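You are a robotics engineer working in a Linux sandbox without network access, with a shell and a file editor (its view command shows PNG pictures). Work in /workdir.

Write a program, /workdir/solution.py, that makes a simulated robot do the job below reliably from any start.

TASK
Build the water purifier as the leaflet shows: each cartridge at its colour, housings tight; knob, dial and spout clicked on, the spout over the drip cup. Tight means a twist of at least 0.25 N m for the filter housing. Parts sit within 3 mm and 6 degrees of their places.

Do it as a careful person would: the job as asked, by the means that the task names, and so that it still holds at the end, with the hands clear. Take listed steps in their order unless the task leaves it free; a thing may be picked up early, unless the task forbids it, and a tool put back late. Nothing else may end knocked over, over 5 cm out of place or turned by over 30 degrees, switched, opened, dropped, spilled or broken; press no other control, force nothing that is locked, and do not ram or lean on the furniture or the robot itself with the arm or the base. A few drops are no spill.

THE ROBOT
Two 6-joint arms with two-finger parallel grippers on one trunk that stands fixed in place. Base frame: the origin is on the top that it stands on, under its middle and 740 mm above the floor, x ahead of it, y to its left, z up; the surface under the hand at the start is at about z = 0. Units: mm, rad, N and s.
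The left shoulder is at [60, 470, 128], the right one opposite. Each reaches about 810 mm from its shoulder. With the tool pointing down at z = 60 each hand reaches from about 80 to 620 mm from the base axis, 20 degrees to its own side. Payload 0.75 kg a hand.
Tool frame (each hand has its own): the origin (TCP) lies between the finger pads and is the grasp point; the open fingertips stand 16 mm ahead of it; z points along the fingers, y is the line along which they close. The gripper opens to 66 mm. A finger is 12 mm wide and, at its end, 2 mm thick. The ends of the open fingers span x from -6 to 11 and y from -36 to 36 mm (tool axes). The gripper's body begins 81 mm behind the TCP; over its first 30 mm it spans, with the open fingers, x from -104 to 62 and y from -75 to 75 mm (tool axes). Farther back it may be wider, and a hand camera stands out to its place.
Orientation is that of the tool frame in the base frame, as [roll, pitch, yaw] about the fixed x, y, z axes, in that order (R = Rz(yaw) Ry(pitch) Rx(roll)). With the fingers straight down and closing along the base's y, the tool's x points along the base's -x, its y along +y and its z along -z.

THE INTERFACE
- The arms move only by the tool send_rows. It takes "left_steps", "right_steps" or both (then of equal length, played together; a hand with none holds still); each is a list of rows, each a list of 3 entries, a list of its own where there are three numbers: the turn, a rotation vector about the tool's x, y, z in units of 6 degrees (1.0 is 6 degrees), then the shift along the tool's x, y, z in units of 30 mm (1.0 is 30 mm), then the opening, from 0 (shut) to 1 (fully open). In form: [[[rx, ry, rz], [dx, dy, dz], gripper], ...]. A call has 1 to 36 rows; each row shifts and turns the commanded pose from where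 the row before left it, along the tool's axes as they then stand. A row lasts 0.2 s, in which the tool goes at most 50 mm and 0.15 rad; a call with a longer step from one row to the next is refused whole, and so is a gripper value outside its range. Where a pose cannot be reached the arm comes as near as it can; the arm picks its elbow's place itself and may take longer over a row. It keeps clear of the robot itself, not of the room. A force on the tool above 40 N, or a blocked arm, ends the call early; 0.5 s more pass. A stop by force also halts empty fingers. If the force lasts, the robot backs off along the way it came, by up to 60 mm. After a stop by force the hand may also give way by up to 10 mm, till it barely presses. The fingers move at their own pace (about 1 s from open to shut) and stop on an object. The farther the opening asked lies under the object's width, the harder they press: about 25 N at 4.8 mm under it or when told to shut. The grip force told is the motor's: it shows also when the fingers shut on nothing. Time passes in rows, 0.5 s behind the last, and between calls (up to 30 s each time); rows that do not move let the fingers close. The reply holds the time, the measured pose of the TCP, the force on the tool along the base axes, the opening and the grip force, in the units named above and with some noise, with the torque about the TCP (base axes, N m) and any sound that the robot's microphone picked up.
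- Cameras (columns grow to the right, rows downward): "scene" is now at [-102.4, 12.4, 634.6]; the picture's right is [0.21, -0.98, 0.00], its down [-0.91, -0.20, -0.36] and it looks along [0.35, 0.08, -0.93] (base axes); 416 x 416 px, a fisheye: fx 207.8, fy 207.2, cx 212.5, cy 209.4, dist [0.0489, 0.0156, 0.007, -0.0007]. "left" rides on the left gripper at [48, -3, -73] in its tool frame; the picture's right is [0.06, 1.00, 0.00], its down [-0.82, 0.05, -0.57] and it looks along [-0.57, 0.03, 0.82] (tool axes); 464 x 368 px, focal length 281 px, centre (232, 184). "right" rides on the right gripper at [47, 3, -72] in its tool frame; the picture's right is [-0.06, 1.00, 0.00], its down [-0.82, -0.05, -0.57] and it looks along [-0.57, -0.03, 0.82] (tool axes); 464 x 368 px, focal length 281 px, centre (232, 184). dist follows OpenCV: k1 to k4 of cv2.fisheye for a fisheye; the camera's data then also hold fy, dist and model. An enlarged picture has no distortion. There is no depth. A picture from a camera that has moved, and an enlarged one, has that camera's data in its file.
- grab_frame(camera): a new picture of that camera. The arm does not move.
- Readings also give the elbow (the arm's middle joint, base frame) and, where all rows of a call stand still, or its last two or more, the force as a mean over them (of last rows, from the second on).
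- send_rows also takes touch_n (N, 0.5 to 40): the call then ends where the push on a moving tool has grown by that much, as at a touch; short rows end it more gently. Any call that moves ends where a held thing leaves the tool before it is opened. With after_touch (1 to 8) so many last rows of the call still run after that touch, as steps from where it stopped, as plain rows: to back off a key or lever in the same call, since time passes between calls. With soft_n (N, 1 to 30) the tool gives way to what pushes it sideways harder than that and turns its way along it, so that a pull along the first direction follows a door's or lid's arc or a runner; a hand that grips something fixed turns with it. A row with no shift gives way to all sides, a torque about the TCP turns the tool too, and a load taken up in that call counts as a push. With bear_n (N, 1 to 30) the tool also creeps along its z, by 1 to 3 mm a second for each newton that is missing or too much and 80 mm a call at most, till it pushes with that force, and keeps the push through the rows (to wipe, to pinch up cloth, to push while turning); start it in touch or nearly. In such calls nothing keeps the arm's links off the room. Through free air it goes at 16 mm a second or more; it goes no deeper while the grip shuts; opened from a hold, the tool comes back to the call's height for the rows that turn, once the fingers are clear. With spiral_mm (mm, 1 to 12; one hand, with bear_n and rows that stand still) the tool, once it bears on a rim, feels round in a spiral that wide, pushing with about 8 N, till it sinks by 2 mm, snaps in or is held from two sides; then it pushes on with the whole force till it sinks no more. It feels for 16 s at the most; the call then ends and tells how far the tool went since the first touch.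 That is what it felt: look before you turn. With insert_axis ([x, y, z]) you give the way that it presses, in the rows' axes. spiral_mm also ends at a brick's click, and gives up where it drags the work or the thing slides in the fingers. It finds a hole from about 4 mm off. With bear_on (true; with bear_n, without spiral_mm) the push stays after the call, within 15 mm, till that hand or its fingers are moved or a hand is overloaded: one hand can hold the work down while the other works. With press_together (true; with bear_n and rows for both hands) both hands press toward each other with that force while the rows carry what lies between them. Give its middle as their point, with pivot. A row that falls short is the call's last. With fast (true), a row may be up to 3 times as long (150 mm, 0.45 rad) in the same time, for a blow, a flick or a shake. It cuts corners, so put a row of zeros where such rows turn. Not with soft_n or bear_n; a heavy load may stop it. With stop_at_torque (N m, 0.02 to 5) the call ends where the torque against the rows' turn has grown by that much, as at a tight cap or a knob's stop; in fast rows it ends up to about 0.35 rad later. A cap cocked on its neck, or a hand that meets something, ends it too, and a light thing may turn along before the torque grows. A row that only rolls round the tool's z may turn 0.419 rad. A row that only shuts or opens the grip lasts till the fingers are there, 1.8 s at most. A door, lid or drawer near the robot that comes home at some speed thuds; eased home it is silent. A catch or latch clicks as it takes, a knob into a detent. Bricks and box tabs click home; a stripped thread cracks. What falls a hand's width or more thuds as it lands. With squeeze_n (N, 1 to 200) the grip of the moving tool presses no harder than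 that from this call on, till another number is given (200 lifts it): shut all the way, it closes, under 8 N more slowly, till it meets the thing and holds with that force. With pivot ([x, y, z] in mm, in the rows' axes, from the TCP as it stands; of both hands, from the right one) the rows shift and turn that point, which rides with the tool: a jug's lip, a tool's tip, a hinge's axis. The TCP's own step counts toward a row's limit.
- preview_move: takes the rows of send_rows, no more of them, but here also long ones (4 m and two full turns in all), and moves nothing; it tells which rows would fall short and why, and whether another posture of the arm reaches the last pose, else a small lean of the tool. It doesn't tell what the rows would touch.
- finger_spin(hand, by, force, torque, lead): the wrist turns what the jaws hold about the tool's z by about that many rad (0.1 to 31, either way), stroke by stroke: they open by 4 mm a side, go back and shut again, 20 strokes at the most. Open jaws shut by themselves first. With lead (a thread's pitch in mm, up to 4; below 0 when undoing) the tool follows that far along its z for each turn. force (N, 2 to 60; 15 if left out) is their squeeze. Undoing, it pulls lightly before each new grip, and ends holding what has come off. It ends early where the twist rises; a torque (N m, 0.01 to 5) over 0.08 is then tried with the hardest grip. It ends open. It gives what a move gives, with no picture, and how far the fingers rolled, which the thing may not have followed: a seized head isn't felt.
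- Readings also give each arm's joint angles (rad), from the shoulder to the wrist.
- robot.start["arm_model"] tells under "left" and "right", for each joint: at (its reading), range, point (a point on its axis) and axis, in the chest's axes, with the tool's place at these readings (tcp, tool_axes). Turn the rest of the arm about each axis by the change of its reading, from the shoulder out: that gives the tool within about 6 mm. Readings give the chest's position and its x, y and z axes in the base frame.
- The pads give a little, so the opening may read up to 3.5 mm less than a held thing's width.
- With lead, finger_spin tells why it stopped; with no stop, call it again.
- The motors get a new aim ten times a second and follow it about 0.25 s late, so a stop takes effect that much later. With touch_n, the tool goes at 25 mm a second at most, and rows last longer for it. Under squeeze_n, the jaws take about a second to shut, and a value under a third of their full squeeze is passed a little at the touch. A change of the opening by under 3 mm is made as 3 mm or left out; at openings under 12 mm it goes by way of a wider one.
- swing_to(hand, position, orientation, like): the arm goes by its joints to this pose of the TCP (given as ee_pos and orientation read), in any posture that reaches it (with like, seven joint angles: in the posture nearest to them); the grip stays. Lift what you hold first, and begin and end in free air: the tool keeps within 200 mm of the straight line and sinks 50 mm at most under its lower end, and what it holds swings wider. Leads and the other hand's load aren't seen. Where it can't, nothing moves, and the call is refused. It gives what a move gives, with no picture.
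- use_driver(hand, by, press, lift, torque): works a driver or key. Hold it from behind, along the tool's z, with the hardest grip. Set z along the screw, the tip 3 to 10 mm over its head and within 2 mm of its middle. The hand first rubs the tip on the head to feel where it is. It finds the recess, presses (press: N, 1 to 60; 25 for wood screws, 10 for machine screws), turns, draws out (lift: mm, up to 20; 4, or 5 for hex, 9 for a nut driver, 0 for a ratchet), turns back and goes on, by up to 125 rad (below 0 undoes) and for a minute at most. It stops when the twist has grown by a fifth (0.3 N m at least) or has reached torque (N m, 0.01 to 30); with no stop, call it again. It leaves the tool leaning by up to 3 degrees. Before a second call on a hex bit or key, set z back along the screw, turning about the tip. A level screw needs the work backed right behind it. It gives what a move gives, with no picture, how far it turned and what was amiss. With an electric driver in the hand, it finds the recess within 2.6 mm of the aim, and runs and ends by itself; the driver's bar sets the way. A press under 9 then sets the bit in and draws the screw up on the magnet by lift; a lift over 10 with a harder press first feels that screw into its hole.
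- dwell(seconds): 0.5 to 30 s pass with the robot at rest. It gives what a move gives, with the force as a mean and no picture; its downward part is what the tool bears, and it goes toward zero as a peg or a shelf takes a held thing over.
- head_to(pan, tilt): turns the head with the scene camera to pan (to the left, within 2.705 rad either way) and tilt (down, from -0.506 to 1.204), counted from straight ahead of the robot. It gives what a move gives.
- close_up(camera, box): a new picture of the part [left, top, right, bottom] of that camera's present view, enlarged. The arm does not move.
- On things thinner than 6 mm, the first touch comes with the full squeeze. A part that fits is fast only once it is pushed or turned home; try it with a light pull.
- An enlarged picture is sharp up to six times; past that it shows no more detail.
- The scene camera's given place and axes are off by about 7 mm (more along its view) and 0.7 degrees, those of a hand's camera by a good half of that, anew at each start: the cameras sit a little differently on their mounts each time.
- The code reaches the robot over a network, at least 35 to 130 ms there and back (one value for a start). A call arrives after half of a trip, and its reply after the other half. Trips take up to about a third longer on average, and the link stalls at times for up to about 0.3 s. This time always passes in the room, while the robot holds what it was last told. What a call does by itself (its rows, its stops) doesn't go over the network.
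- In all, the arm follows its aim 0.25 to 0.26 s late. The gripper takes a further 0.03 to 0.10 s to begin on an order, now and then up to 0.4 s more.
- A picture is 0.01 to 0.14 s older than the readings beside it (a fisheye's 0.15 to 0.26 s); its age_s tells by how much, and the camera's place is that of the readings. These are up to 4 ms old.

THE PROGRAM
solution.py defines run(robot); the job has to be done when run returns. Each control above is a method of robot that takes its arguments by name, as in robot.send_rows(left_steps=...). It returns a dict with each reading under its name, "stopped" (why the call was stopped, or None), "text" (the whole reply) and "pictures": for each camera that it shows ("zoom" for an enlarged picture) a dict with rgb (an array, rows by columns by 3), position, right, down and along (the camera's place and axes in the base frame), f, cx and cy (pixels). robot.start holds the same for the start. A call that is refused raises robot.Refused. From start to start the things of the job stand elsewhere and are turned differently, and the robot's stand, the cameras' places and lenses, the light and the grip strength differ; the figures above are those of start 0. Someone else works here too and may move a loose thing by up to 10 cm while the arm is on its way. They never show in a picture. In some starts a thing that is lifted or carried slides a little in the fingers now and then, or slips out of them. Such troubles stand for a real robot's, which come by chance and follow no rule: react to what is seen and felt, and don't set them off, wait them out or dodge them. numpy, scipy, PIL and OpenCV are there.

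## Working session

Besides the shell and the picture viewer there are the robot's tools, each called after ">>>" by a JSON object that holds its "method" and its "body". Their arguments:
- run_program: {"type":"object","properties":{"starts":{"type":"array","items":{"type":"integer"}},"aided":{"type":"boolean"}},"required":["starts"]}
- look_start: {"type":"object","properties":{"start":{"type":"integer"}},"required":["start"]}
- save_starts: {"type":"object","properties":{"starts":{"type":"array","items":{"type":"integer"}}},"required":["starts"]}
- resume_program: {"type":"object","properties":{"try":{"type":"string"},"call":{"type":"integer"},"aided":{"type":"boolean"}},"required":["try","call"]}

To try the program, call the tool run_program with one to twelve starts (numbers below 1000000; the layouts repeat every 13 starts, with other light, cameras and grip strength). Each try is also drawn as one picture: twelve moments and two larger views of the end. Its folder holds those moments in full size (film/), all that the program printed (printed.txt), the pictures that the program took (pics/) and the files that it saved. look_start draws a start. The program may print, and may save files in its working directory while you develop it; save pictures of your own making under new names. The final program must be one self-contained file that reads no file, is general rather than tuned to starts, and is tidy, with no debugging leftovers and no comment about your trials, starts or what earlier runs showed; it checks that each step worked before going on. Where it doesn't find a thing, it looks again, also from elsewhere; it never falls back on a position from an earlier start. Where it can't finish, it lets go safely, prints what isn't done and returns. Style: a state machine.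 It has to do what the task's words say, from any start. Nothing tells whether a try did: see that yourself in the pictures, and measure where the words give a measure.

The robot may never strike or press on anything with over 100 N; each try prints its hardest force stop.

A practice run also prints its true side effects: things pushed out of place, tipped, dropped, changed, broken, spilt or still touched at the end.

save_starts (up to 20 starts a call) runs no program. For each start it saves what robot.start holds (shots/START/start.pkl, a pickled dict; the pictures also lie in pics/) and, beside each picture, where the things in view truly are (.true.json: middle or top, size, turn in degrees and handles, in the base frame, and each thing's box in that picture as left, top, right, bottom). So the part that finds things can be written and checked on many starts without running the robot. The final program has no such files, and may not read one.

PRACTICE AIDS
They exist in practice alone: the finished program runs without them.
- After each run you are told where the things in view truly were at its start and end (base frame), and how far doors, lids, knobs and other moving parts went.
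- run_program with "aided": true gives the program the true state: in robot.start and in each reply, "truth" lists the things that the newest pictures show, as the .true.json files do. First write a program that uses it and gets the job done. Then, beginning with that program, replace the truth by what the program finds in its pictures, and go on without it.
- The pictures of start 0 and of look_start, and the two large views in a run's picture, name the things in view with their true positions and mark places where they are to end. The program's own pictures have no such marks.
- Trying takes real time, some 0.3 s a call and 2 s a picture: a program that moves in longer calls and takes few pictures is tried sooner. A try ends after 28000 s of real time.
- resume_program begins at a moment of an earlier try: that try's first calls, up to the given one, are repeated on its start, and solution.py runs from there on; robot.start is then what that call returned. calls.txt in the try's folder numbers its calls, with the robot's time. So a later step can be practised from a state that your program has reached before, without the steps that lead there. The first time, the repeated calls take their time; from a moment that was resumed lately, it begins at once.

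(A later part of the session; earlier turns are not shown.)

```bash
cd /workdir/dev; cp -r src src_v11; wc -l src/*; cat lg.sh; ./lg.sh 055 1028 'collar' 120 | cut -c1-220
```

```text
   153 src/10_geometry.py
   384 src/20_shapes.py
   255 src/30_vision.py
   339 src/40_arm.py
   178 src/50_planning.py
   267 src/55_bench.py
   173 src/60_survey.py
   259 src/65_scan.py
   871 src/80_job.py
  2879 total
#!/bin/bash
# lg.sh RUN START FROMPATTERN [N]
grep -v '   search\|^left\|^right\|^head\|seek\|^screw\|^twist\|bearing\|^sight\|^face\|^TRUTH\|^centred\|^base found' /workdir/runs/$1_start$2/log.txt | sed -n "/$3/,\$p" | sed 's/np.float64//; s/array//; s/  */ /g; s/ real [0-9]*//' | awk '/^--/{printf "%s ", $2":"$3; next}{print}' | cut -c1-${W:-210} | head -${4:-60}
PLAN spout collar left merit 1.28 seat leans 24 24 from [490.02 -48.75 0.01] truth [-0.7 -1. 0. 0. 0. ]
55:approach 57:locate 59:grasp grasp err 0.9 opening 33.9 force 27.7 shift [ 1.24 -0.95 2.21]
64:lift grip 0.76/0.72 vis 0.81 [0.06 0.08 0.02 1.78 0.5 0.91] opening 33.9 truth [-1.7 -0.1 -1.1 0.6 0. ] before [-1.4 -1.4 0.5 0.7 0. ]
67:bring  ! 68 stopped in row 5 (left hand): the held thing left the tool; the commanded pose is now the measured one []
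TROUBLE bring the left arm was stopped: stopped in row 5 (left hand): the held thing left the tool; the commanded pose is now the measured one
69:retreat 72:choose 72:survey 81:visit 82:review fallen: level 0.78 leaning 0.78 [-1.6 0.9 -1.1 0.5 0. ] [-1.6 0.9 -1.1 0.6 0. ]
84:plan PLAN spout collar left merit 1.33 seat leans 24 24 from [437.19 -47.97 -1.1 ] truth [-1.6 0.9 -1.1 0.5 0. ]
84:approach 87:locate fallen: level 0.75 leaning 0.75 [-1.9 0.2 -1.4 0.2 0. ] [-2. 0.3 -1.3 0.2 0. ]
89:grasp grasp err 0.6 opening 34.0 force 27.2 shift [ 0.4 -0.21 0.3 ]
92:lift grip 0.80/0.77 vis 0.79 [-0.01 -0.25 0.04 0.43 0.53 -0.02] opening 34.0 truth [-1.7 -0.3 -1. 0.6 1. ] before [-1.9 -1. -0.9 0.8 1. ]
95:bring  ! 96 stopped in row 6 (left hand): the held thing left the tool; the commanded pose is now the measured one []
TROUBLE bring the left arm was stopped: stopped in row 6 (left hand): the held thing left the tool; the commanded pose is now the measured one
97:retreat 100:choose 100:survey 109:visit 110:review fallen: level 0.77 leaning 0.78 [-1.9 -0.1 -0.7 0.4 0. ] [-1.8 -0. -1.1 0.4 0. ]
112:plan PLAN spout collar left merit 1.37 seat leans 8 8 from [374.83 -28.23 -0.73] truth [-1.9 -0.1 -0.7 0.4 0. ]
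112:approach 115:locate fallen: level 0.77 leaning 0.76 [-2.1 -0.8 -1.2 0.3 0. ] [-2.2 -0.7 -1. 0.3 0. ]
117:grasp grasp err 0.9 opening 34.4 force 26.8 shift [-0.23 1.3 -1.07]
121:lift grip 0.81/0.78 vis 0.78 [ 0.25 -0.19 -0.02 -0.69 0.24 -0.99] opening 34.4 truth [-2.2 -0.3 -1.5 0.4 0. ] before [-2.8 -0.3 -2.6 0.7 0. ]
124:bring 125:align grip 0.76/0.72 vis 0.78 [ 0.41 -0.19 -0.06 0.02 -0.2 0.03] opening 34.4 truth [-1.3 -0.3 -0.5 0.5 1. ] before [-1.2 -0.4 -0.5 0.4 1. ]
128:insert down to 18 [-1.44 2.04 16.22] [-0.8, 2.3, -1.6]
down to -2 [-1.37 -0.67 -0.21] [-1.8, 0.9, -2.1]
131:release 133:inspect 135:choose 135:survey 144:plan PLAN spout right merit 1.61 (([217.87, 120.99]), (85.18937109227488)) leans 13 16 from [ 328.19 -230.36 12.22] truth [-1.2 -0.7 -0.1 3.3 4. ]
144:approach 146:locate support False 1.00 0.55 [ 0.58 -0.64 -0.15]
148:grasp grasp err 0.4 opening 9.8 force 27.2 shift [-1.47 -0.12 -1.71]
152:lift 154:bring 155:align grip 0.51/0.55 vis 0.72 [ 0.08 -4.5 -2.29 4.15 -1.28 3.97] opening 9.8 truth [-4.6 -0.3 -4.7 4.4 1. ] before [-4.8 1.8 -2. 0.4 1. ]
160:line_up TROUBLE line_up a straight move leaves the arm's reach
160:withdraw 161:retreat 163:choose 163:survey BENCH off [('spout', ([-11.1, -4. , 12.6, 109.8, 113. ]))]
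172:visit 173:review fallen: level 0.63 leaning 0.49 [ 2.4 -9.3 -19.5 94.3 113. ] [ -4.5 3.7 9.6 116. 113. ]
175:plan PLAN spout left merit -7.76 seat leans 49 85 from [289.61 109.25 13.85] truth [ 2.4 -9.3 -19.5 94.3 113. ]
175:approach 177:locate fallen: level 0.54 leaning 0.01 [ 11.7 -8.6 -20. 95.1 113. ] [ -5.3 -9.6 12.3 112.9 113. ]
178:plan TROUBLE plan no hand can bring the spout to its place
178:retreat 178:choose 178:survey BENCH off [('spout', None)]
188:search TROUBLE search the spout is not to be seen
202:retreat 202:choose 202:survey BENCH off [('spout', ([-10.2, -13.7, 21.9, 108.8, 113. ]))]
211:visit 212:review fallen: level 0.60 leaning 0.47 [ 2.5 -9. -19.4 94.3 113. ] [ -2.5 4.3 12. 115.8 113. ]
214:plan PLAN spout left merit -7.75 seat leans 49 85 from [289.7 109.5 13.89] truth [ 2.5 -9. -19.4 94.3 113. ]
214:approach 216:locate fallen: level 0.66 leaning 0.12 [ 8.8 -13.5 -18.6 93.9 113. ] [-14.4 -8.2 12.7 104.7 113. ]
217:plan 217:give_up 220:finish 
```

```bash
cd /workdir/dev; sed -n 1,420p src/80_job.py
```

```text
# ----------------------------------------------------------------- the job

MOST_STARTS, MOST_TRIES = 10, 30  # a try is a plan or a setback with one part
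THREAD = 2 * np.pi * BOWL.drop / PITCH  # how far a housing turns till it meets its ring
TWIST = 0.55  # N m at the wrist, which leaves the housing's share well over what is asked
# The pushes for a click: downward, and away from the shoulder to free what friction holds.
CLICK_PUSHES = (8, 0), (16, 0), (22, 0), (26, 0), (29, 0), (31, 4), (31, -4), (34, 3), (34, -3), (35, 0)
PROBES = [far * turn(2, angle * DEG)[:, 0] for far, first in ((1, 0), (1.8, 30))
          for angle in first + np.array([0, 120, 240, 300, 60, 180])] + [np.zeros(3)]
SEARCH_SPOTS = ((280, 80), (480, 100), (450, 340), (260, 300), (330, 520), (120, 220))
HEAD_POSES = ((0.0, 1.0), (0.35, 0.85), (-0.35, 1.15))
# The hands' views of the base for the calibration: lean, roll, distance and place along the base.
CALIBRATION_VIEWS = ((0.2, 0, 260, 0), (0.1, 1.3, 210, -50), (0.1, -1.3, 210, 50), (-0.55, 2.6, 220, 0),
                     (-0.55, -2.6, 220, 0), (0.45, 0, 240, 0), (-0.2, 0, 260, 0))


class Job:
    """The state machine. Each state is a method that returns the next state."""

    def __init__(self, robot):
        self.rig = Rig(robot)
        self.head = HeadCamera(self.rig)
        self.calibration = self.bench = None
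        self.last_survey = None  # the head's picture from before a part went missing
        self.part = self.move = self.stroke = None
        self.grip = None  # the held part's pose in the tool's frame
        self.bias = np.eye(4)  # from where the base is to where the working hand finds it
        self.false_starts = 0

    @property
    def arm(self):
        return self.move.arm

    @property
    def kind(self):
        return self.part.kind

    @property
    def goal(self):
        return self.bias @ self.move.goal

    @property
    def entry(self):
        return self.bench.entry(self.part, self.move.goal)

    # moving about

    def other(self, arm):
        return self.rig.arms[arm is self.rig.arms[0]]

    def obstacles(self, arm):
        solids = self.other(arm).solids()
        if self.grip is None:
            return solids + (self.bench.solids() if self.bench else [])
        if arm is not self.arm:
            solids += [solid.placed(self.arm.pose @ self.grip) for solid in self.kind.shape.solids]
        return solids + self.bench.solids(self.part)

    def go(self, arm, pose):
        """Takes a hand, with what it holds, to a pose through free air."""
        if not arm.aim_known:
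            arm.rest()
        points = hand_points(arm.opening)
        if self.grip is not None and arm is self.arm:
            points = np.vstack([points, carry(self.grip, surface_points(self.kind.shape))])
        arm.travel(plan_path(arm, arm.solve(pose)[0], points, self.obstacles(arm)))

    def park(self, but=None):
        """Takes the hands out of each other's way and out of the head camera's view."""
        for arm in self.rig.arms:
            rest = pose_of(tool_axes(0, 0), arm.told_shoulder + (230, -30 * arm.sign, 170))
            if arm is not but and np.linalg.norm(step_between(arm.pose, rest)[3:]) > 40:
                self.go(arm, rest)

    def viewpoints(self, arm, target, axes, distances):
        """Of the tool poses that point the camera at a target, those that the arm can take with room to spare."""
        ahead = carry(arm.mount, unit(np.array([0, -0.2, 1])) * distances[:, None])
        poses = pose_of(axes, target - (axes @ ahead[..., None])[..., 0])
        poses = poses[arm.solve(poses)[1] > 0.05]
        return poses[arm_clearance(arm, arm.solve(poses)[0], hand_points(FULL_OPENING), self.obstacles(arm), 60) > 55]

    def aim_camera(self, arm, target, lean, roll, distance):
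        """Points a hand's camera at a target, about as asked. Returns whether the arm can do that."""
        bearing = np.arctan2(*(target - arm.shoulder)[1::-1])
        rolled, farther, pitch = grid((1, 0.8), (0, 50, -30), 0.15 * np.arange(5)).T
        axes = turn(2, bearing) @ turn(1, -pitch) @ tool_axes(roll * rolled, lean)
        poses = self.viewpoints(arm, target, axes, distance + farther)
        if len(poses):
            self.go(arm, poses[0])
        return len(poses) > 0

    def tool_for(self, goal):
        """The tool's pose that has the held part at a goal."""
        if not self.kind.shape.round:
            return goal @ inverse(self.grip)
        axes = self.move.put[:3, :3]
        axes = swing(axes @ self.grip[:3, 2], goal[:3, 2]) @ axes
        return pose_of(axes, goal[:3, 3] - axes @ self.grip[:3, 3])

    def over_goal(self, height):
        return shifted(self.tool_for(self.goal), UP * height)

    def centre(self, height):
        """Brings the held part's foot to so far over its goal, and well onto the goal's axis."""
        self.arm.glide(self.over_goal(height), 30, touch_n=20)
        error = self.arm.settle(self.over_goal(height), 0.6, self.grip[:3, 3], upright=0.25)
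        say('centred %.1f' % error, self.held_miss())  #dev

    def descend(self, height):
        """Lowers the held part till its foot is so far over its goal. Returns how much is left of the way."""
        for _ in range(2):
            self.arm.follow(self.arm.line(self.over_goal(height), 22), free=False, touch_n=20)
            self.check_hold()
            say('down to %.0f' % height, self.held_miss(), self.arm.reads('contact_force'))  #dev
            if self.held_miss()[2] - height < 1.5 or self.arm.reads("contact_force")[2] > 8:
                break
        return self.held_miss()[2] - height

    def feel_down(self, height, pitch):
        """Lowers the held part; where it stands on something, lifts it and tries a pitch or two to the sides."""
        bias = self.bias
        for probe in PROBES[:2 + self.part.tries] if self.kind is SWAN_NECK else PROBES:
            left = self.descend(height)
            if left < 3.5:
                return
            self.bias = shifted(bias, pitch * probe)
            self.centre(height + left + 4)
        raise Trouble(f"the {self.part.name} does not go on")

    def push_to_click(self):
        arm, start = self.arm, self.arm.pose[2, 3]
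        if not self.clicked():
            arm.press([out * arm.outward - down * UP for down, out in CLICK_PUSHES],
                      lambda: self.clicked() or arm.pose[2, 3] < start - 28)

    def swivel_path(self):
        """Joints that turn the held spout about its foot to its goal, the way round that is clear of the housings;
        None if the arm cannot go that way."""
        arm, held = self.arm, self.arm.pose @ self.grip
        angle = (heading(inverse(self.move.goal) @ held) + np.pi / 2) % (2 * np.pi) - np.pi / 2
        axes = self.move.goal[:3, :3] @ turn(2, np.linspace(angle, 0, int(abs(angle) / 0.06) + 3))
        path, room = arm.solve(pose_of(axes, held[:3, 3]) @ inverse(self.grip))
        gap = arm_clearance(arm, path, hand_points(arm.opening), self.obstacles(arm))
        say('swivel', round(angle / DEG), 'room %.2f gap %.1f step %.2f' % (room.min(), gap.min(), np.abs(np.diff(path, axis=0)).max()))  #dev
        able = room.min() > -0.1 and gap.min() > 4 and np.abs(np.diff([arm.joints, *path], axis=0)).max() < 0.3
        return path if able else None

    def along_stroke(self, angles, turned):
        """Joints at angles of the screwing stroke, for a housing that has been turned on so far."""
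        steps = np.asarray(angles) / SPIN_STEP
        before = np.clip(steps.astype(int), 0, len(self.stroke.tools) - 2)
        sunk = -UP * np.minimum(np.broadcast_to(turned, steps.shape), THREAD)[:, None] * PITCH / (2 * np.pi)
        a, b = (self.arm.solve(shifted(self.stroke.tools[before + i], sunk))[0] for i in (0, 1))
        return a + (b - a) * (steps - before)[:, None]

    # looking and feeling

    def holds(self):
        return -4 < self.arm.opening - self.kind.width < 2.5

    def holds_by_edges(self):
        """Whether only the fingers' edges have the spout's tube. After some tries, less will do."""
        return self.kind is SWAN_NECK and self.arm.opening < (8.8 if len(self.part.tried) < 4 else 7.5)

    def check_hold(self):
        if not self.holds():
            raise Trouble(f"the {self.part.name} is not in the fingers")

    def clicked(self):
        return [sound for sound in self.rig.sounds if sound in ("snap", "pop")][-1:] == ["snap"]

    def is_on_stub(self, pose):
        return np.linalg.norm((self.bench.base @ self.part.seat - pose)[:3, 3]) < 12

    def held_miss(self):
        """How far the held part's foot is from its goal."""
        return (self.arm.pose @ self.grip)[:3, 3] - self.goal[:3, 3]

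    def lay_out(self, view):
        """Starts the picture of the table afresh."""
        self.bench = Bench(self.rig.arms, self.calibration.base)
        scan = Scan(view, self.bench)
        scan.find_base()
        self.bench.fixtures += scan.find_leaflet()
        scan.find_loose_things()

    def close_look(self, pose):
        return self.arm.close_look(carry(pose, self.kind.shape.centre), self.kind.shape.size)

    def outlooks(self, target, marks, weights=None):
        """The free hand's poses for looking at a target, where they look from, and how much they see of the marks."""
        arm = self.other(self.arm)
        bearings, leans, distances = grid(np.arange(0, 360, 12) * DEG, (0.2, 0.45, 0.7, 0.95), (240, 310, 400, 520)).T
        poses = self.viewpoints(arm, target, tool_axes(bearings, leans), distances)
        eyes = (poses @ arm.mount)[:, :3, 3]
        blockers = self.bench.solids(self.part) + self.arm.solids()
        hidden = [np.average(np.any([solid.hides(marks, eye, 2.0) for solid in blockers], 0), weights=weights)
                  for eye in eyes]
        return poses, eyes - target, 1 - np.array(hidden)

    def look_from(self, pose, target, size):
        """The free hand's pictures of a target that the working hand is at."""
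        arm = self.other(self.arm)
        self.go(arm, pose)
        views = arm.close_look(target, size)
        for view, points in product(views, self.arm.outline()):
            view.cover(points, view.f / 70)
        return views

    def side_look(self):
        """The free hand's picture of the held part, as nearly along the fingers' line as it can be had."""
        shape, held = self.kind.shape, self.arm.pose @ self.grip
        target, marks = carry(held, shape.centre * 0.8), carry(held, surface_points(shape)[::3])
        poses, ways, shown = self.outlooks(target, marks, np.exp(-marks[:, 2] / 60))
        if not len(poses):
            return []
        merit = shown * (0.3 + np.abs(unit(ways) @ self.arm.pose[:3, 1])) - np.linalg.norm(ways, axis=1) / 1500
        views = self.look_from(poses[merit.argmax()], target, 1.2 * shape.size)
        self.park(but=self.arm)
        base = self.bias @ self.bench.base
        seen = self.fit_base(views[0], base, [0.003, 0.003, 0.005, 2, 2, 1])
        if seen is not None:
            views[-1].pose = base @ inverse(seen) @ views[-1].pose
        return views[-1:]

    def stub_looks(self):
        """The free hand's pictures of the spout's stub and what is over it, from two sides well apart."""
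        target = self.goal[:3, 3] + 22 * UP
        marks = target + np.c_[13 * turn(2, np.arange(40) * 2.4)[:, :2, 0], np.linspace(-17, 30, 40)]
        poses, ways, shown = self.outlooks(target, marks)
        if not len(poses):
            return []
        merit = shown ** 2 - np.linalg.norm(ways, axis=1) / 1500 - 0.5 * np.abs(unit(ways)[:, 2] - 0.5)
        apart = np.linalg.norm(np.cross(unit(ways)[:, None], unit(ways)), axis=-1)
        pair = np.unravel_index(np.argmax(merit[:, None] + merit + 1.5 * np.minimum(apart, 0.85)), apart.shape)
        say('pair', shown[list(pair)], ways[list(pair)].round().tolist(), apart[pair])  #dev
        return (self.look_from(poses[i], target, 70) for i in set(pair))

    def fit_base(self, view, base, spread):
        """The pose of the base in a picture of the part's seat, or None."""
        seat = pose_of(place=self.part.seat[:3, 3])
        blockers = self.bench.built() + [solid.placed(self.arm.pose @ self.grip) for solid in self.kind.shape.blinds]
        fit = fit_shape([view], About(BASE, seat[:3, 3]), base @ seat, spread, 3.5, blockers)
        say('base found %.2f vis %.2f' % (fit.found, fit.visible), step_between(base @ seat, fit.pose) / [DEG, DEG, DEG, 1, 1, 1], 'sd', np.sqrt(np.diag(np.linalg.inv(fit.information + np.diag([1e5, 1e5, 4e4, .7, .7, 2]))))[3:]); show('base', view, [(About(BASE, seat[:3, 3]), fit.pose)])  #dev
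        return fit.pose @ inverse(seat) if fit.found > 0.4 and fit.visible > 0.02 else None

    def sight(self, pose, doubt, heights, tilt, expected=False, views=None):
        """Fits the part within so many mm of a pose, near one of the heights over it, and tilted by about so much."""
        shape, views = self.kind.shape, views or self.close_look(pose)
        spun = shape.round and (abs(pose[2, 2]) > 0.9 or tilt > 0.1)
        turns, axes = ([0.0], pose[:3, :3]) if spun else (span(0.15, 0.03 + tilt / 3), np.eye(3))
        tilts, shifts = span(2 * tilt, 0.07), span(doubt, 1.5 + 5 * tilt)
        about = pose_of(place=carry(pose, shape.centre))
        leans = nudged(about, np.pad(grid(tilts, tilts, turns) @ axes.T, ((0, 0), (0, 3)))) @ inverse(about) @ pose
        guesses = shifted(leans[:, None], grid(shifts, shifts, heights)).astype(np.float32).reshape(-1, 4, 4)
        spread = [tilt, tilt, max(tilt, 0.03), min(doubt / 2, 4), min(doubt / 2, 4), 2 if len(heights) > 1 else 0.5]
        fit = seek_shape(views, shape, guesses, spread, self.bench.solids(self.part), likely=[pose] * expected)
        if self.part.fallen and shape.mark and fit.outline > 0.45 and shows_other_end(views[-1], shape, fit.pose):
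            fit = fit_shape(views, shape, fit.pose @ flipped(shape), spread, 2.5, self.bench.solids(self.part))
        say('sight', self.part.name, 'found %.2f/%.2f w%.2f vis %.2f' % (fit.found, fit.outline, fit.worst, fit.visible), step_between(pose, fit.pose) / [DEG, DEG, DEG, 1, 1, 1], 'truth', versus(self, fit.pose)); show('sight', views[-1], [(shape, fit.pose)])  #dev
        return fit

    def sight_upright_spout(self):
        """Seen edge-on, the spout tells little of how far off it is; the base or the block under it tells more."""
        pose, seat, on_stub = self.part.pose, self.part.seat, self.is_on_stub(self.part.pose)
        shape, support = (BASE, self.bench.base) if on_stub else (PEG_BLOCK, self.bench.stands.get(PEG_BLOCK))
        if support is None:
            return self.sight(pose, 9, [0], 0.006)
        guesses = nudged(support, grid([0], [0], span(0.04, 0.02), span(8, 1.5), span(8, 1.5), [0]))
        blockers = [solid for part in self.bench.parts if part.pose is not None for solid in part.solids]
        fit = seek_shape([self.arm.look()], shape, guesses, [0.003, 0.003, 0.02, 3, 3, 0.7], blockers)
        sure = fit.found > 0.75 and fit.visible > 0.04 if on_stub else fit.found > 0.9 and fit.visible > 0.2
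        upon = inverse(support) @ pose
        say('support', on_stub, '%.2f %.2f' % (fit.found, fit.visible), step_between(support, fit.pose)[3:])  #dev
        if on_stub:
            upon = pose_of(turn(2, heading(upon)), seat[:3, 3] + 3 * UP) @ SPOUT_LOOSE
            return self.sight((fit.pose if sure else support) @ upon, 2 if sure else 3, [0], 0.006, expected=True)
        if not sure:
            return self.sight(pose, 9, [0], 0.006)
        peg = SPOUT_ON_PEG[:3, 3] * (-np.sign(upon[0, 3]), 1, 1)
        upon = pose_of(turn(2, heading(upon)) @ SPOUT_ON_PEG[:3, :3], peg)
        return self.sight(fit.pose @ upon, 2.5, [0], 0.006, expected=True)

    def sight_fallen(self):
        """Fits a part that may lie anyhow. It is taken to rest on a level top unless it clearly leans."""
        part, shape, views = self.part, self.kind.shape, self.close_look(self.part.pose)
        poses, part.rivals = [part.pose, *part.rivals], ()

        def merit(fit):
            return (0.7 * fit.outline + 0.3 * fit.found) * fit.evenness * min(fit.visible / 0.3, 1) ** 0.5

        level = max((self.sight(pose, 12, span(2 * shape.round, 2), 0.012, views=views)
                     for pose in distinct(shape, [settled(self.bench, shape, pose) for pose in poses])), key=merit)
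        fits = [self.sight(pose, 12, span(6, 3), 0.11, True, views) for pose in poses]
        if max(map(merit, [level, *fits])) < 0.55 + 0.25 * (shape is RING) and shape.round:
            fits.append(self.sight(part.pose, 15, span(12, 6), 0.25, views=views))
        leaning = max(fits, key=merit)
        if shape is SPOUT:  # its thin outline tells little of how far off it is
            others = self.bench.solids(part)
            pose = rested(shape, leaning.pose, views[0].eye, others, 36)
            leaning = fit_shape(views, shape, pose, [0.05, 0.05, 0.05, 2, 2, 0.5], 5, others)
        say('fallen: level %.2f leaning %.2f' % (merit(level), merit(leaning)), versus(self, level.pose), versus(self, leaning.pose))  #dev
        return level if merit(level) > merit(leaning) - (0.1 if shape.round else 0.15) else leaning

    def find_close_by(self):
        """Finds the loose part about where it is thought to be. Returns by what step that has changed."""
        part = self.part
        if self.kind is SWAN_NECK and self.bench.entry(part, part.pose):
            fit = self.sight_upright_spout()
        elif part.fallen or part.tried or self.kind is SWAN_NECK:
            fit = self.sight_fallen()
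        else:
            fit = self.sight(part.pose, 12, span(6, 2), 0.006 if part.pose[2, 2] > 0.999 else 0.02)
        if fit.outline * (fit.evenness if part.losses else 1) < 0.5:
            part.lose(part.pose)
            raise Trouble(f"the {part.name} is not where it was")
        pose = surfaced(self.kind.shape, fit.pose, carry(self.arm.pose, self.arm.mount[:3, 3]))
        step, part.pose = step_between(part.pose, pose), pose
        return step

    def measure_grip(self):
        """Finds how the part sits in the fingers. Returns whether it has slid far."""
        tool, pinch = self.arm.pose, pose_of(place=carry(inverse(self.grip), PINCH))
        views = (self.side_look() if self.kind.long else []) + self.close_look(tool @ self.grip)
        shape = About(self.kind.shape, pinch[:3, 3])
        slides = span(min(self.kind.shape.height / 2 + 4, 24), 1.5)
        guesses = tool @ nudged(self.grip @ pinch, grid([0], span(0.4, 0.04), [0], slides, [0], slides))
        sway = 0.05 if self.kind.wall else 0.015
        fit = seek_shape(views, shape, guesses, [sway, 0.04, sway, 2, 0.7, 2], self.bench.solids(self.part),
                         tool[:3, :3], [tool @ self.grip @ pinch])
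        slide = step_between(self.grip @ pinch, inverse(tool) @ fit.pose)
        say('grip %.2f/%.2f vis %.2f' % (fit.found, fit.outline, fit.visible), slide / [DEG, DEG, DEG, 1, 1, 1], 'opening', self.arm.opening, 'truth', versus(self, fit.pose @ inverse(pinch)), 'before', versus(self, tool @ self.grip)); show('grip', views[-1], [(shape, fit.pose)]); self.kind.long and show('side', views[0], [(shape, fit.pose)])  #dev
        if fit.outline < 0.45:
            return False
        self.grip = inverse(tool) @ fit.pose @ inverse(pinch)
        return np.linalg.norm(slide[:3]) > 0.15 or np.linalg.norm(slide[3:]) > 7

    def measure_socket(self):
        """Finds how the held spout stands to its stub, and takes that for its grip. Returns by how much it was off."""
        stub = self.bias @ self.bench.base @ pose_of(place=BASE.stub)
        information, pull = np.diag(1 / np.square([0.03, 0.03, 0.005, 3, 3, 3])), np.zeros(6)
        built = [solid for solid in self.bench.built() if np.linalg.norm((solid.pose - stub)[:2, 3]) > 20]
        for views in self.stub_looks():
            held, axes = self.arm.pose @ self.grip, views[0].pose[:3, :3]
            around = grid(span(9, 0.9), span(9, 0.9), [0]) @ axes.T
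            blockers = built + [solid.placed(held) for solid in SOCKET.solids]
            seat = seek_shape(views, STUB_IN_COLLAR, shifted(stub, around), [0.002] * 3 + [3, 3, 0.5], blockers, axes, [stub])
            spigot = fit_shape(views[-1:], SPIGOT, seat.pose, [0.002] * 3 + [0.2, 0.1, 0.1], 1.0, blockers, axes=axes)
            show('wide', views[0], [(SPIGOT, stub), (SPOUT, held)]); show('stub', views[-1], [(SPIGOT, stub), (SPOUT, held)]); before = step_between(stub, seat.pose)[3:] @ axes; pickle.dump((held, stub, [(b.pose, b.half) for b in built]), open('k%04d.pkl' % SPY[0].n, 'wb'))  #dev
            for view in views:
                view.pose = shifted(view.pose, (stub - spigot.pose)[:3, 3])
            leaning = nudged(held, np.outer(span(0.15, 0.025), np.r_[axes[:, 2], 0, 0, 0]))
            fit = seek_shape(views, SPOUT, shifted(leaning[:, None], around).reshape(-1, 4, 4),
                             [0.01, 0.01, 0.05, 4, 4, 0.5], built, axes, [held])
            say('socket', 'stub %.2f/%.2f vis %.2f' % (seat.found, seat.outline, seat.visible), before, step_between(seat.pose, spigot.pose)[3:] @ axes, 'spout %.2f/%.2f vis %.2f' % (fit.found, fit.outline, fit.visible), step_between(held, fit.pose)[:3] @ axes / DEG, step_between(held, fit.pose)[3:] @ axes); show('socket', views[-1], [(SPOUT, fit.pose), (STUB_IN_COLLAR, stub)])  #dev
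            if min(seat.found, fit.outline) > 0.45:
                information += fit.information
                pull += fit.information @ step_between(held, fit.pose)
        step = np.linalg.solve(information, pull)
        say('line-up', step / [DEG, DEG, DEG, 1, 1, 1], 'miss', self.held_miss())  #dev
        self.grip = inverse(self.arm.pose) @ nudged(self.arm.pose @ self.grip, step)
        return np.linalg.norm(step * (60, 60, 0, 1, 1, 0.3))

    def measure_goal(self):
        """Finds the base by the hand that holds the part over it, or else checks it by the head."""
        base = self.bench.base
        seen = self.fit_base(self.arm.look(), base, [0.003, 0.003, 0.005, 1.2, 1.2, 0.7])
        if seen is not None:
            self.bias = seen @ inverse(base)
            return
        Scan(self.head.look(), self.bench).find_base()
        if self.bench.base is not base:
            self.move.goal = self.bench.base @ inverse(base) @ self.move.goal
            raise Trouble("the base has been shifted")

    # states: getting ready

    def orient(self):
        """Finds the base and what stands around it."""
        self.park()
        self.head.turn_to(*HEAD_POSES[self.false_starts % len(HEAD_POSES)])
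        view = self.head.look()
        fit = find_base(view)
        say('base', fit.pose[:3, 3], heading(fit.pose) / DEG, fit.found, fit.visible)  #dev
        if fit.found < 0.5:
            raise Trouble("the base is not to be seen")
        self.calibration = Calibration(self.rig.arms, self.head, view, fit)
        self.lay_out(view)
        return self.calibrate

    def calibrate(self):
        """Lets each hand look at its fingers, and at the base from several sides."""
        calibration = self.calibration
        for arm in self.rig.arms:
            fingers_seen, seen = calibration.see_fingers(arm), 0
            calibration.solve()
            for lean, roll, distance, along in CALIBRATION_VIEWS:
                if self.aim_camera(arm, carry(calibration.base, (along, 0, DECK)), lean, roll, distance):
                    fingers_seen = fingers_seen or calibration.see_fingers(arm)
                    seen += calibration.see_base(arm, (0.16, 0.08, 0.05)[min(seen, 2)])
                    say(arm.side, fingers_seen, seen, arm.offsets * 100, step_between(arm.told_mount, arm.mount) * [100, 100, 100, 1, 1, 1], calibration.base[:2, 3], heading(calibration.base) / DEG)  #dev
            self.park()
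            if seen < 4 - bool(self.false_starts) or not fingers_seen:
                raise Trouble(f"the {arm.side} hand has not seen enough to be calibrated")
        say('misses', np.linalg.norm(calibration.misses(calibration.state)[39:].reshape(-1, 6), axis=1))  #dev
        self.lay_out(self.head.look())
        if self.bench.base is not calibration.base:
            raise Trouble("the base has been shifted during the calibration")
        return self.choose

    # states: fetching a part

    def choose(self):
        """Goes on to the leaflet's next step."""
        self.part = next((part for part in self.bench.parts if not part.done), None)
        if self.part is None:
            return self.finish
        return self.seize if self.part.home else self.survey

    def survey(self):
```

```bash
cd /workdir/dev; sed -n 420,871p src/80_job.py
```

```text
    def survey(self):
        """Looks over the table, where things may have been moved."""
        self.park()
        view = self.head.look()
        scan = Scan(view, self.bench, self.last_survey if self.part.losses and self.part.tries % 5 else None)
        scan.find_base()
        scan.find_loose_things()
        show_bench(scan)  #dev
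        if self.part.losses:
            return self.search if self.part.pose is None else self.visit
        self.last_survey = view
        return self.plan if self.bench.supply(self.part) else self.search

    def search(self):
        """Looks for a missing part with the hands' cameras, first where it was lost."""
        part = self.part
        looks = [(arm, pose[:2, 3], roll, 240) for pose in part.losses[-1:] for arm in self.rig.arms for roll in (1, -1)]
        looks += [(arm, (x, y * arm.sign), 0, 340) for arm in self.rig.arms for x, y in SEARCH_SPOTS]
        for arm, spot, roll, distance in looks:
            self.park(but=arm)
            if self.aim_camera(arm, np.r_[spot, 0], -0.35, roll, distance):
                Scan(arm.look(), self.bench).find_part(part)
                if part.pose is not None:
                    return self.visit
        if not self.bench.supply(part):
            raise Trouble(f"the {part.name} is not to be seen")
        return self.plan

    def visit(self):
        """Brings a hand's camera to a part that has fallen."""
        middle = carry(self.part.pose, self.kind.shape.centre)
        arms = sorted(self.rig.arms, key=lambda arm: np.linalg.norm(arm.shoulder - middle))
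        for arm in arms[::-1] if len(self.part.losses) % 4 == 3 else arms:
            self.park(but=arm)
            if self.aim_camera(arm, middle, 0.0, 0.0, 130 + self.kind.shape.size):
                self.move = Move(arm, arm.pose, arm.pose, 0.0)
                return self.review
        return self.plan

    def review(self):
        """Looks how a part lies after a fall or a failed grasp; on a seat it may be where it belongs."""
        self.find_close_by()
        part = self.part
        for twin in self.bench.twins(part) * (not self.kind.clicks):
            seat = self.bench.base @ twin.seat
            if part.pose[2, 2] > 0.95 and np.linalg.norm((part.pose - seat)[:3, 3] * (1, 1, 0.4)) < 7:
                twin.swap(part)
                self.part, self.bias, twin.losses = twin, np.eye(4), ()
                self.move = Move(self.arm, self.arm.pose, self.arm.pose, 0.0, seat, True)
                return self.inspect
        return self.plan

    def plan(self):
        self.part.tries += 1
        if self.part.tries > MOST_TRIES:
            return self.give_up
        self.move = self.bench.plan(self.part)
        if self.move is None:
            if self.part.pose is not None:  # it may have been mistaken
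                self.part.lose(self.part.pose)
            raise Trouble(f"no hand can bring the {self.part.name} to its place")
        if self.last_survey:
            self.last_survey.cover(carry(self.part.pose, surface_points(self.kind.shape)), 4)
        say('PLAN', self.part.name, self.arm.side, 'merit %.2f' % self.move.merit, 'seat' if self.move.final else (self.move.goal[:2, 3], heading(self.move.goal) / DEG), 'leans %.0f %.0f' % (angle_between(self.move.take[:3, 2], -UP) / DEG, angle_between(self.move.put[:3, 2], -UP) / DEG), 'from', self.part.pose[:3, 3], 'truth', versus(self, self.part.pose))  #dev
        return self.approach

    def approach(self):
        self.park(but=self.arm)
        self.arm.set_jaw(spread_for(self.kind))
        try:
            self.go(self.arm, backed(self.move.take))
        except Trouble:
            self.part.tried += (self.move.take,)
            raise
        return self.locate

    def locate(self):
        """Looks at the part from close by."""
        part, move = self.part, self.move
        grasp = inverse(part.pose) @ move.take
        step = self.find_close_by()
        move.take = part.pose @ grasp
        quality = self.bench.quality(self.arm, part, part.pose, move.take[None])[0]
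        if np.linalg.norm(step[3:]) > 14 or np.linalg.norm(step[:3]) > 0.12 or quality < min(move.merit, 0) - 1:
            return self.plan
        return self.grasp

    def grasp(self):
        """Takes the part; a ring that has slipped before is taken deeper."""
        arm = self.arm
        take = backed(self.move.take, -0.8 * min(len(self.part.tried), 2) * (self.kind is SEAL))
        self.part.tried += (take,)
        arm.glide(backed(take, 38))
        arm.settle(backed(take, 38), 2.5)
        arm.glide(take, 25, touch_n=25)
        error = arm.settle(take, 1.0)
        miss = step_between(np.eye(4), inverse(arm.pose) @ take) * (0, 1, 0, 1, 0, 1)
        self.grip = nudged(np.eye(4), miss) @ inverse(take) @ self.part.pose
        arm.set_jaw(0)
        say('grasp err %.1f' % error, 'opening', arm.opening, 'force', arm.reads('finger_force'), 'shift', step_between(self.part.pose, arm.pose @ self.grip)[3:])  #dev
        self.check_hold()
        return self.retreat if self.holds_by_edges() else self.lift

    def lift(self):
        entry, held = self.bench.entry(self.part, self.part.pose), self.arm.pose @ self.grip
        if entry and self.kind is SWAN_NECK:
            held = straightened(held)
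            self.arm.glide(held @ inverse(self.grip), 15)
            if self.move.final and self.is_on_stub(held) and self.swivel_path() is not None:
                return self.swivel
        self.arm.glide(shifted(held @ inverse(self.grip), UP * max(entry + HOVER, LIFT)), 40)
        self.check_hold()
        if not self.kind.long:
            self.measure_grip()
        return self.bring

    # states: putting it on

    def bring(self):
        """Carries the part over its goal, or over a free spot if the grip will not do for the goal."""
        self.part.losses = self.part.leads = self.part.tried = ()
        self.rig.sounds = []
        if not self.bench.adapt(self.move, self.part, self.grip):
            self.move = self.bench.plan_rest(self.part, self.arm, self.grip)
        self.bias = np.eye(4)
        spare = min(self.kind.shape.height / 4, 25)  # a tall part may hang lower than it did
        overs = np.array([self.over_goal(max(self.entry + HOVER, LIFT) + spare * share) for share in (1, 0.5, 0)])
        self.go(self.arm, overs[np.argmax(np.r_[self.arm.solve(overs[:2])[1] > 0, True])])
        return self.align

    def align(self):
        self.check_hold()
        if self.entry:
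            self.measure_goal()
        if self.measure_grip():
            raise Trouble(f"the {self.part.name} has slid in the fingers")
        if not self.entry:
            return self.set_down
        return {SEAL: self.hook_ring, SWAN_NECK: self.line_up}.get(self.kind, self.insert)

    def line_up(self):
        """Holds the spout just over its stub, and corrects for what the free hand sees there."""
        for _ in range(3):
            self.centre(self.entry + 8)
            if self.measure_socket() < 3:
                break
        self.park(but=self.arm)
        return self.insert

    def swivel(self):
        """Turns the spout on its stub till it is over the cup, looks how it is held and corrects for that."""
        for look in (True, False):
            path = self.swivel_path()
            stopped = "out of reach" if path is None else self.arm.follow(path, free=False)
            if stopped:
                raise Trouble(f"the {self.part.name} does not swivel: {stopped}")
            self.check_hold()
            if self.holds_by_edges():
                return self.release
            if look:
                self.bias = pose_of(place=(self.arm.pose @ self.grip - self.move.goal)[:3, 3] * (1, 1, 0))
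                self.measure_grip()
        return self.click

    def set_down(self):
        self.arm.glide(self.over_goal(8), 40, touch_n=25)
        self.descend(-1.5)
        return self.release

    def hook_ring(self):
        """Dips the ring's free side over the head, draws it against the head and lowers the held side."""
        arm, tool = self.arm, self.tool_for(self.goal)
        side = unit((carry(tool, PINCH) - self.goal[:3, 3]) * (1, 1, 0))

        def at(height, beyond, tilt=HOOK_TILTS[0]):
            return shifted(tool @ self.grip @ hooked(inverse(self.grip), tilt), UP * height - side * beyond)

        arm.glide(at(28, 4), 30)
        arm.settle(at(28, 4), 1.0, self.grip[:3, 3], upright=0.4)
        dip = arm.solve(at(19, 4))[0]
        corners = [arm.joints, dip, dip, arm.pushing(at(19, 0), 2 * side),
                   arm.pushing(at(SEAL.drop, 0, HOOK_TILTS[1]), 2 * side - 1.5 * UP)]
        arm.follow(np.concatenate([np.linspace(a, b, 6)[1:] for a, b in zip(corners, corners[1:])]), free=False)
        overshoot = self.held_miss() @ side
        say('hook', overshoot, self.held_miss(), arm.reads('contact_force'), 'side', side)  #dev
        arm.ease()
        self.check_hold()
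        if overshoot > 4:
            raise Trouble(f"the {self.part.name} has not caught on its head")
        return self.release

    def insert(self):
        """Lowers the part onto its place, and feels for the way where it stands on something."""
        kind = self.kind
        pressed = kind is SWAN_NECK and self.move.final
        lowest = 4 if pressed else 1.5 if kind.clicks else kind.drop - 1.5
        entered = max(self.entry - 7, lowest)
        self.centre(self.entry + 4)
        if kind is DRIP_GRILLE:  # the fingertips meet the cup's rim about where the grille would
            self.descend(lowest)
            return self.release
        self.feel_down(entered, 4.5 if kind is BOWL else 1.5)
        if entered > lowest + 30:
            self.centre(lowest + 9)
        if kind is BOWL or kind.clicks:
            if entered > lowest and self.descend(lowest) > 10:
                raise Trouble(f"the {self.part.name} jams on its way down")
        elif entered > lowest:
            self.feel_down(lowest, 1.5)
        return self.click if pressed else self.release

    def click(self):
        """Pushes the spout home. If the fingers slide instead, it is left on its stub for a new grip."""
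        self.push_to_click()
        if not self.clicked():
            self.measure_grip()
            if np.linalg.norm(self.held_miss() * (1, 1, 0.5)) > 6:
                raise Trouble(f"the {self.part.name} has not clicked on")
        return self.release

    def release(self):
        self.arm.set_jaw(spread_for(self.kind, letting_go=True))
        self.part.pose, self.grip = self.arm.pose @ self.grip, None
        self.arm.glide(backed(self.arm.pose), 60)
        return self.inspect

    def inspect(self):
        """Looks whether the part has stayed where it was put. A housing is proved by screwing it on."""
        part, final = self.part, self.move.final
        if not (final and self.kind is BOWL):
            if self.kind is SWAN_NECK and not self.entry:
                fit = self.sight(self.goal, 9, [0], 0.012, expected=True)
            elif self.kind is SWAN_NECK:
                loose = shifted(self.goal, 3 * UP * final) @ SPOUT_LOOSE
                fit = self.sight(self.goal if self.clicked() else loose, 3, [0], 0.006, expected=True)
            else:
                heights = np.arange(-4, min(self.entry, 16) + 5, 2)
                fit = self.sight(self.goal, 6, heights, 0.11 if self.kind in (SEAL, DRIP_GRILLE) else 0.02, expected=True)
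            part.pose, miss = fit.pose, step_between(self.goal, fit.pose)
            if fit.outline < 0.4 and not (self.kind.clicks and self.clicked()):
                part.lose(self.goal)
                raise Trouble(f"the {part.name} has not stayed where it was put")
            if not final:
                return self.survey
            if self.kind.clicks:
                amiss = not self.clicked() or self.kind is SWAN_NECK and fit.outline > 0.65 and abs(miss[2]) > 6 * DEG
            else:
                amiss = np.linalg.norm(miss[3:]) > 4 or np.linalg.norm(miss[:2]) > 5 * DEG
            wedged = self.kind.straddle and np.linalg.norm(miss[3:5]) < 4 and fit.pose[2, 2] > (0.95 if self.kind is SEAL else 0.88)
            if amiss and wedged and self.move.tamps < 3:
                return self.tamp
            if amiss:
                raise Trouble(f"the {part.name} does not sit right")
        part.pose = shifted(self.bench.base @ part.seat, UP * BOWL.drop * (self.kind is BOWL))
        part.home, part.done, part.turned = True, self.kind is not BOWL, 0.0
        return self.choose

    def tamp(self):
        """Pushes a part home with both fingertips: a dial till it clicks, a ring or a grille that is cocked."""
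        arm, part, kind = self.arm, self.part, self.kind
        bearings, leans = grid(np.arange(0, 360, 10) * DEG, span(48, 8) * DEG).T
        axes, corners = tool_axes(bearings, leans), PINCH + 5.2 * np.sign(leans)[:, None] * X_AXIS
        top = np.r_[carry(part.pose, kind.shape.centre)[:2], self.goal[2, 3] + kind.shape.height + 1]
        tools = pose_of(axes, top - (axes @ corners[..., None])[..., 0])
        quality = stance_quality(arm, tools, 28, kind.straddle, self.bench.solids(part))
        quality -= np.abs(leans) + Rotation.from_matrix(axes @ arm.pose[:3, :3].T).magnitude()
        quality += np.abs(axes[:, :2, 1] @ part.pose[:2, 2]) * (25 if kind is DRIP_GRILLE else 5)
        self.move.tamps += 1
        if quality.max() == -np.inf:
            raise Trouble(f"the {part.name} does not sit right")
        down = tools[quality.argmax()]
        arm.set_jaw(kind.straddle)
        self.go(arm, shifted(down, 28 * UP))
        arm.settle(shifted(down, 20 * UP), 0.8, upright=0.3)
        arm.follow(arm.line(down, 20), free=False, touch_n=20)
        say('tamp', arm.pose[:3, 3] - down[:3, 3], arm.opening)  #dev
        if kind.clicks:
            self.push_to_click()
        elif kind is SEAL:
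            arm.press([-4 * UP, -7 * UP, -7 * UP])
        else:  # the high side is pressed down, and drawn off the cup's rim
            ways = turn(2, np.array([0, 0, 50, -50, 0]) * DEG) @ unit(part.pose[:3, 2] * (1, 1, 0))
            arm.press([-3 * UP] + [2.5 * way + 3.5 * (way @ arm.outward) * arm.outward - 4 * UP for way in ways])
        arm.glide(shifted(down, 14 * UP), 40)
        arm.glide(backed(down), 60)
        return self.inspect

    # states: screwing a housing tight

    def seize(self):
        """Brings a hand round the top of a housing that stands on its thread."""
        arm, stroke = self.bench.plan_stroke(self.part)
        say('stroke', arm.side, len(stroke.tools), stroke.tools[0, :3, 3], angle_between(stroke.tools[0, :3, 2], -UP) / DEG, 'door', stroke.door, angle_between(stroke.outside[:3, 2], -UP) / DEG, arm.solve(stroke.outside)[1])  #dev
        self.park(but=arm)
        arm.set_jaw(FULL_OPENING)
        self.go(arm, stroke.outside)
        self.move, self.stroke = Move(arm, stroke.outside, stroke.outside, 0.0), stroke
        inside = arm.forward(self.along_stroke([stroke.door], self.part.turned)[0])
        arm.settle(stroke.outside, 2, upright=0.5, tries=5)
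        arm.glide(inside, 25, touch_n=20)
        if arm.pose[2, 3] - inside[2, 3] > 9:
            raise Trouble(f"the fingers have not got round the {self.part.name}")
        arm.settle(inside, 1.5, tries=4)
        self.swing(stroke.door, 0)
        return self.screw

    def swing(self, start, end):
        """Takes the open fingers round the housing, from one angle of the stroke to another."""
        if abs(end - start) > 0.05:
            angles = np.linspace(start, end, int(abs(end - start) / SPIN_STEP) + 2)
            self.arm.follow(self.along_stroke(angles, self.part.turned))

    def back_out(self):
        """Takes the open hand off the housing."""
        stroke, angles = self.stroke, np.arange(len(self.stroke.tools)) * SPIN_STEP
        gaps = np.abs(self.along_stroke(angles, self.part.turned) - self.arm.joints).max(1)
        self.swing(angles[gaps.argmin()], stroke.door)
        self.stroke = None
        self.arm.glide(stroke.outside, 60)

    def screw(self):
        """One stroke of the wrist; slowly where the end of the thread is near."""
        arm, part = self.arm, self.part
        arm.set_jaw(0)
        if arm.opening < FILTER.width + 5:
            part.lose(part.pose)
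        self.check_hold()
        sweep, pace = (len(self.stroke.tools) - 1) * SPIN_STEP, 0.03
        if part.turned < THREAD - 1.9:
            sweep, pace = min(sweep, THREAD - 1.5 - part.turned), 0.14
        angles = np.linspace(0, sweep, int(sweep / pace) + 2)[1:]
        before = arm.pose
        stopped = arm.follow(self.along_stroke(angles, part.turned + angles), free=False, stop_at_torque=0.15)
        tight = stopped and self.twist()
        swept = (np.arctan2(*before[1::-1, 1]) - np.arctan2(*arm.pose[1::-1, 1]) + 0.3) % (2 * np.pi) - 0.3
        part.turned += swept
        say('screw', stopped, 'turned %.2f' % part.turned, arm.reads('moment'), arm.opening)  #dev
        arm.set_jaw(FULL_OPENING if tight else LOOSE)
        if stopped:
            arm.rest()
        if tight:
            return self.leave_housing
        if part.turned > 2 * THREAD:
            part.home = False
            raise Trouble(f"the {part.name} does not take the thread")
        self.swing(swept, 0)
        return self.screw

    def twist(self):
        """Turns on in small steps. Returns whether the housing holds against the twist."""
        for step in range(8):
            about = -UP @ self.arm.pose[:3, :3] * 0.02 / (6 * DEG)
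            self.arm.send([[about.tolist(), [0, 0, 0], 0.0]] + [[[0, 0, 0], [0, 0, 0], 0.0]] * 3)
            twist = self.arm.reads("moment")[2]
            say('twist', self.arm.reads('moment'), self.arm.joints[5])  #dev
            if twist > TWIST or step > 1 and twist < 0.3:
                break
        return twist > TWIST

    def leave_housing(self):
        part = self.part
        if part.turned < THREAD - 1.2:
            raise Trouble(f"the {part.name} binds before the end of its thread")
        part.pose, part.done = self.bench.base @ part.seat, True
        self.back_out()
        return self.choose

    # states: when something has gone wrong

    def recover(self, trouble):
        """The state to go on with after a trouble."""
        print(f"setback: {trouble}")
        if self.part is None:
            self.false_starts += 1
            return self.orient if self.false_starts < MOST_STARTS else self.give_up
        self.part.tries += 1
        if self.part.tries > MOST_TRIES:
            return self.give_up
        return self.withdraw if self.grip is not None and self.holds() else self.retreat

    def rise_clear(self):
        """Lifts the held part off whatever it is on."""
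        entry = self.bench.entry(self.part, self.arm.pose @ self.grip)
        self.arm.rest()
        if entry:
            self.arm.glide(shifted(self.arm.pose, UP * (entry + HOVER)), 30)

    def withdraw(self):
        """Lifts the part off and tries again, now and then with a new grip. If it does not come off, it is let go."""
        with suppress(Trouble):
            self.rise_clear()
        if self.bench.entry(self.part, self.arm.pose @ self.grip):
            return self.retreat
        self.check_hold()
        self.measure_grip()
        if self.part.tries % 3 == 0 and self.kind is not SWAN_NECK:
            self.move = self.bench.plan_rest(self.part, self.arm, self.grip)
        return self.bring

    def retreat(self):
        """Opens the empty hand and takes it back."""
        missed = self.grip is not None and bool(self.part.tried)
        if self.grip is not None and not missed:
            self.part.lose(self.arm.pose @ self.grip)
        self.grip = None
        if self.move is None:
            return self.choose
        arm = self.arm
        arm.set_jaw(max(arm.opening, FULL_OPENING if self.stroke else spread_for(self.kind, letting_go=True)))
        arm.rest()
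        ways = np.array([backed(arm.pose), backed(arm.pose, 40), shifted(arm.pose, 45 * UP)])
        able = arm.solve(ways)[1] > -0.05
        with suppress(Trouble):
            if self.stroke:
                self.back_out()
            elif able.any() and arm.pose[2, 3] < 180:
                arm.glide(ways[able.argmax()], 40)
        if missed:
            return self.review
        self.move = self.stroke = None
        return self.choose

    def give_up(self):
        """Sets down what is held and takes the hands away."""
        try:
            if self.grip is not None and self.holds():
                self.rise_clear()
                self.move = self.bench.plan_rest(self.part, self.arm, self.grip)
                self.go(self.arm, self.over_goal(max(self.entry + HOVER, LIFT)))
                self.set_down()
        except (Trouble, self.rig.robot.Refused) as trouble:
            print(f"setback: {trouble}")
        with suppress(Trouble, self.rig.robot.Refused):
            self.retreat()
        return self.finish

    def finish(self):
        """Takes the hands clear and tells what is left."""
        with suppress(Trouble, self.rig.robot.Refused):
            self.park()
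        left = [part.name for part in (self.bench.parts if self.bench else leaflet_steps()) if not part.done]
        print("not done: " + ", ".join(left) if left else "the purifier is built")


def run(robot):
    job = Job(robot)
    state = job.orient
    while state:
        try:
            state = state()
        except (Trouble, robot.Refused) as trouble:
            state = job.recover(trouble)
```

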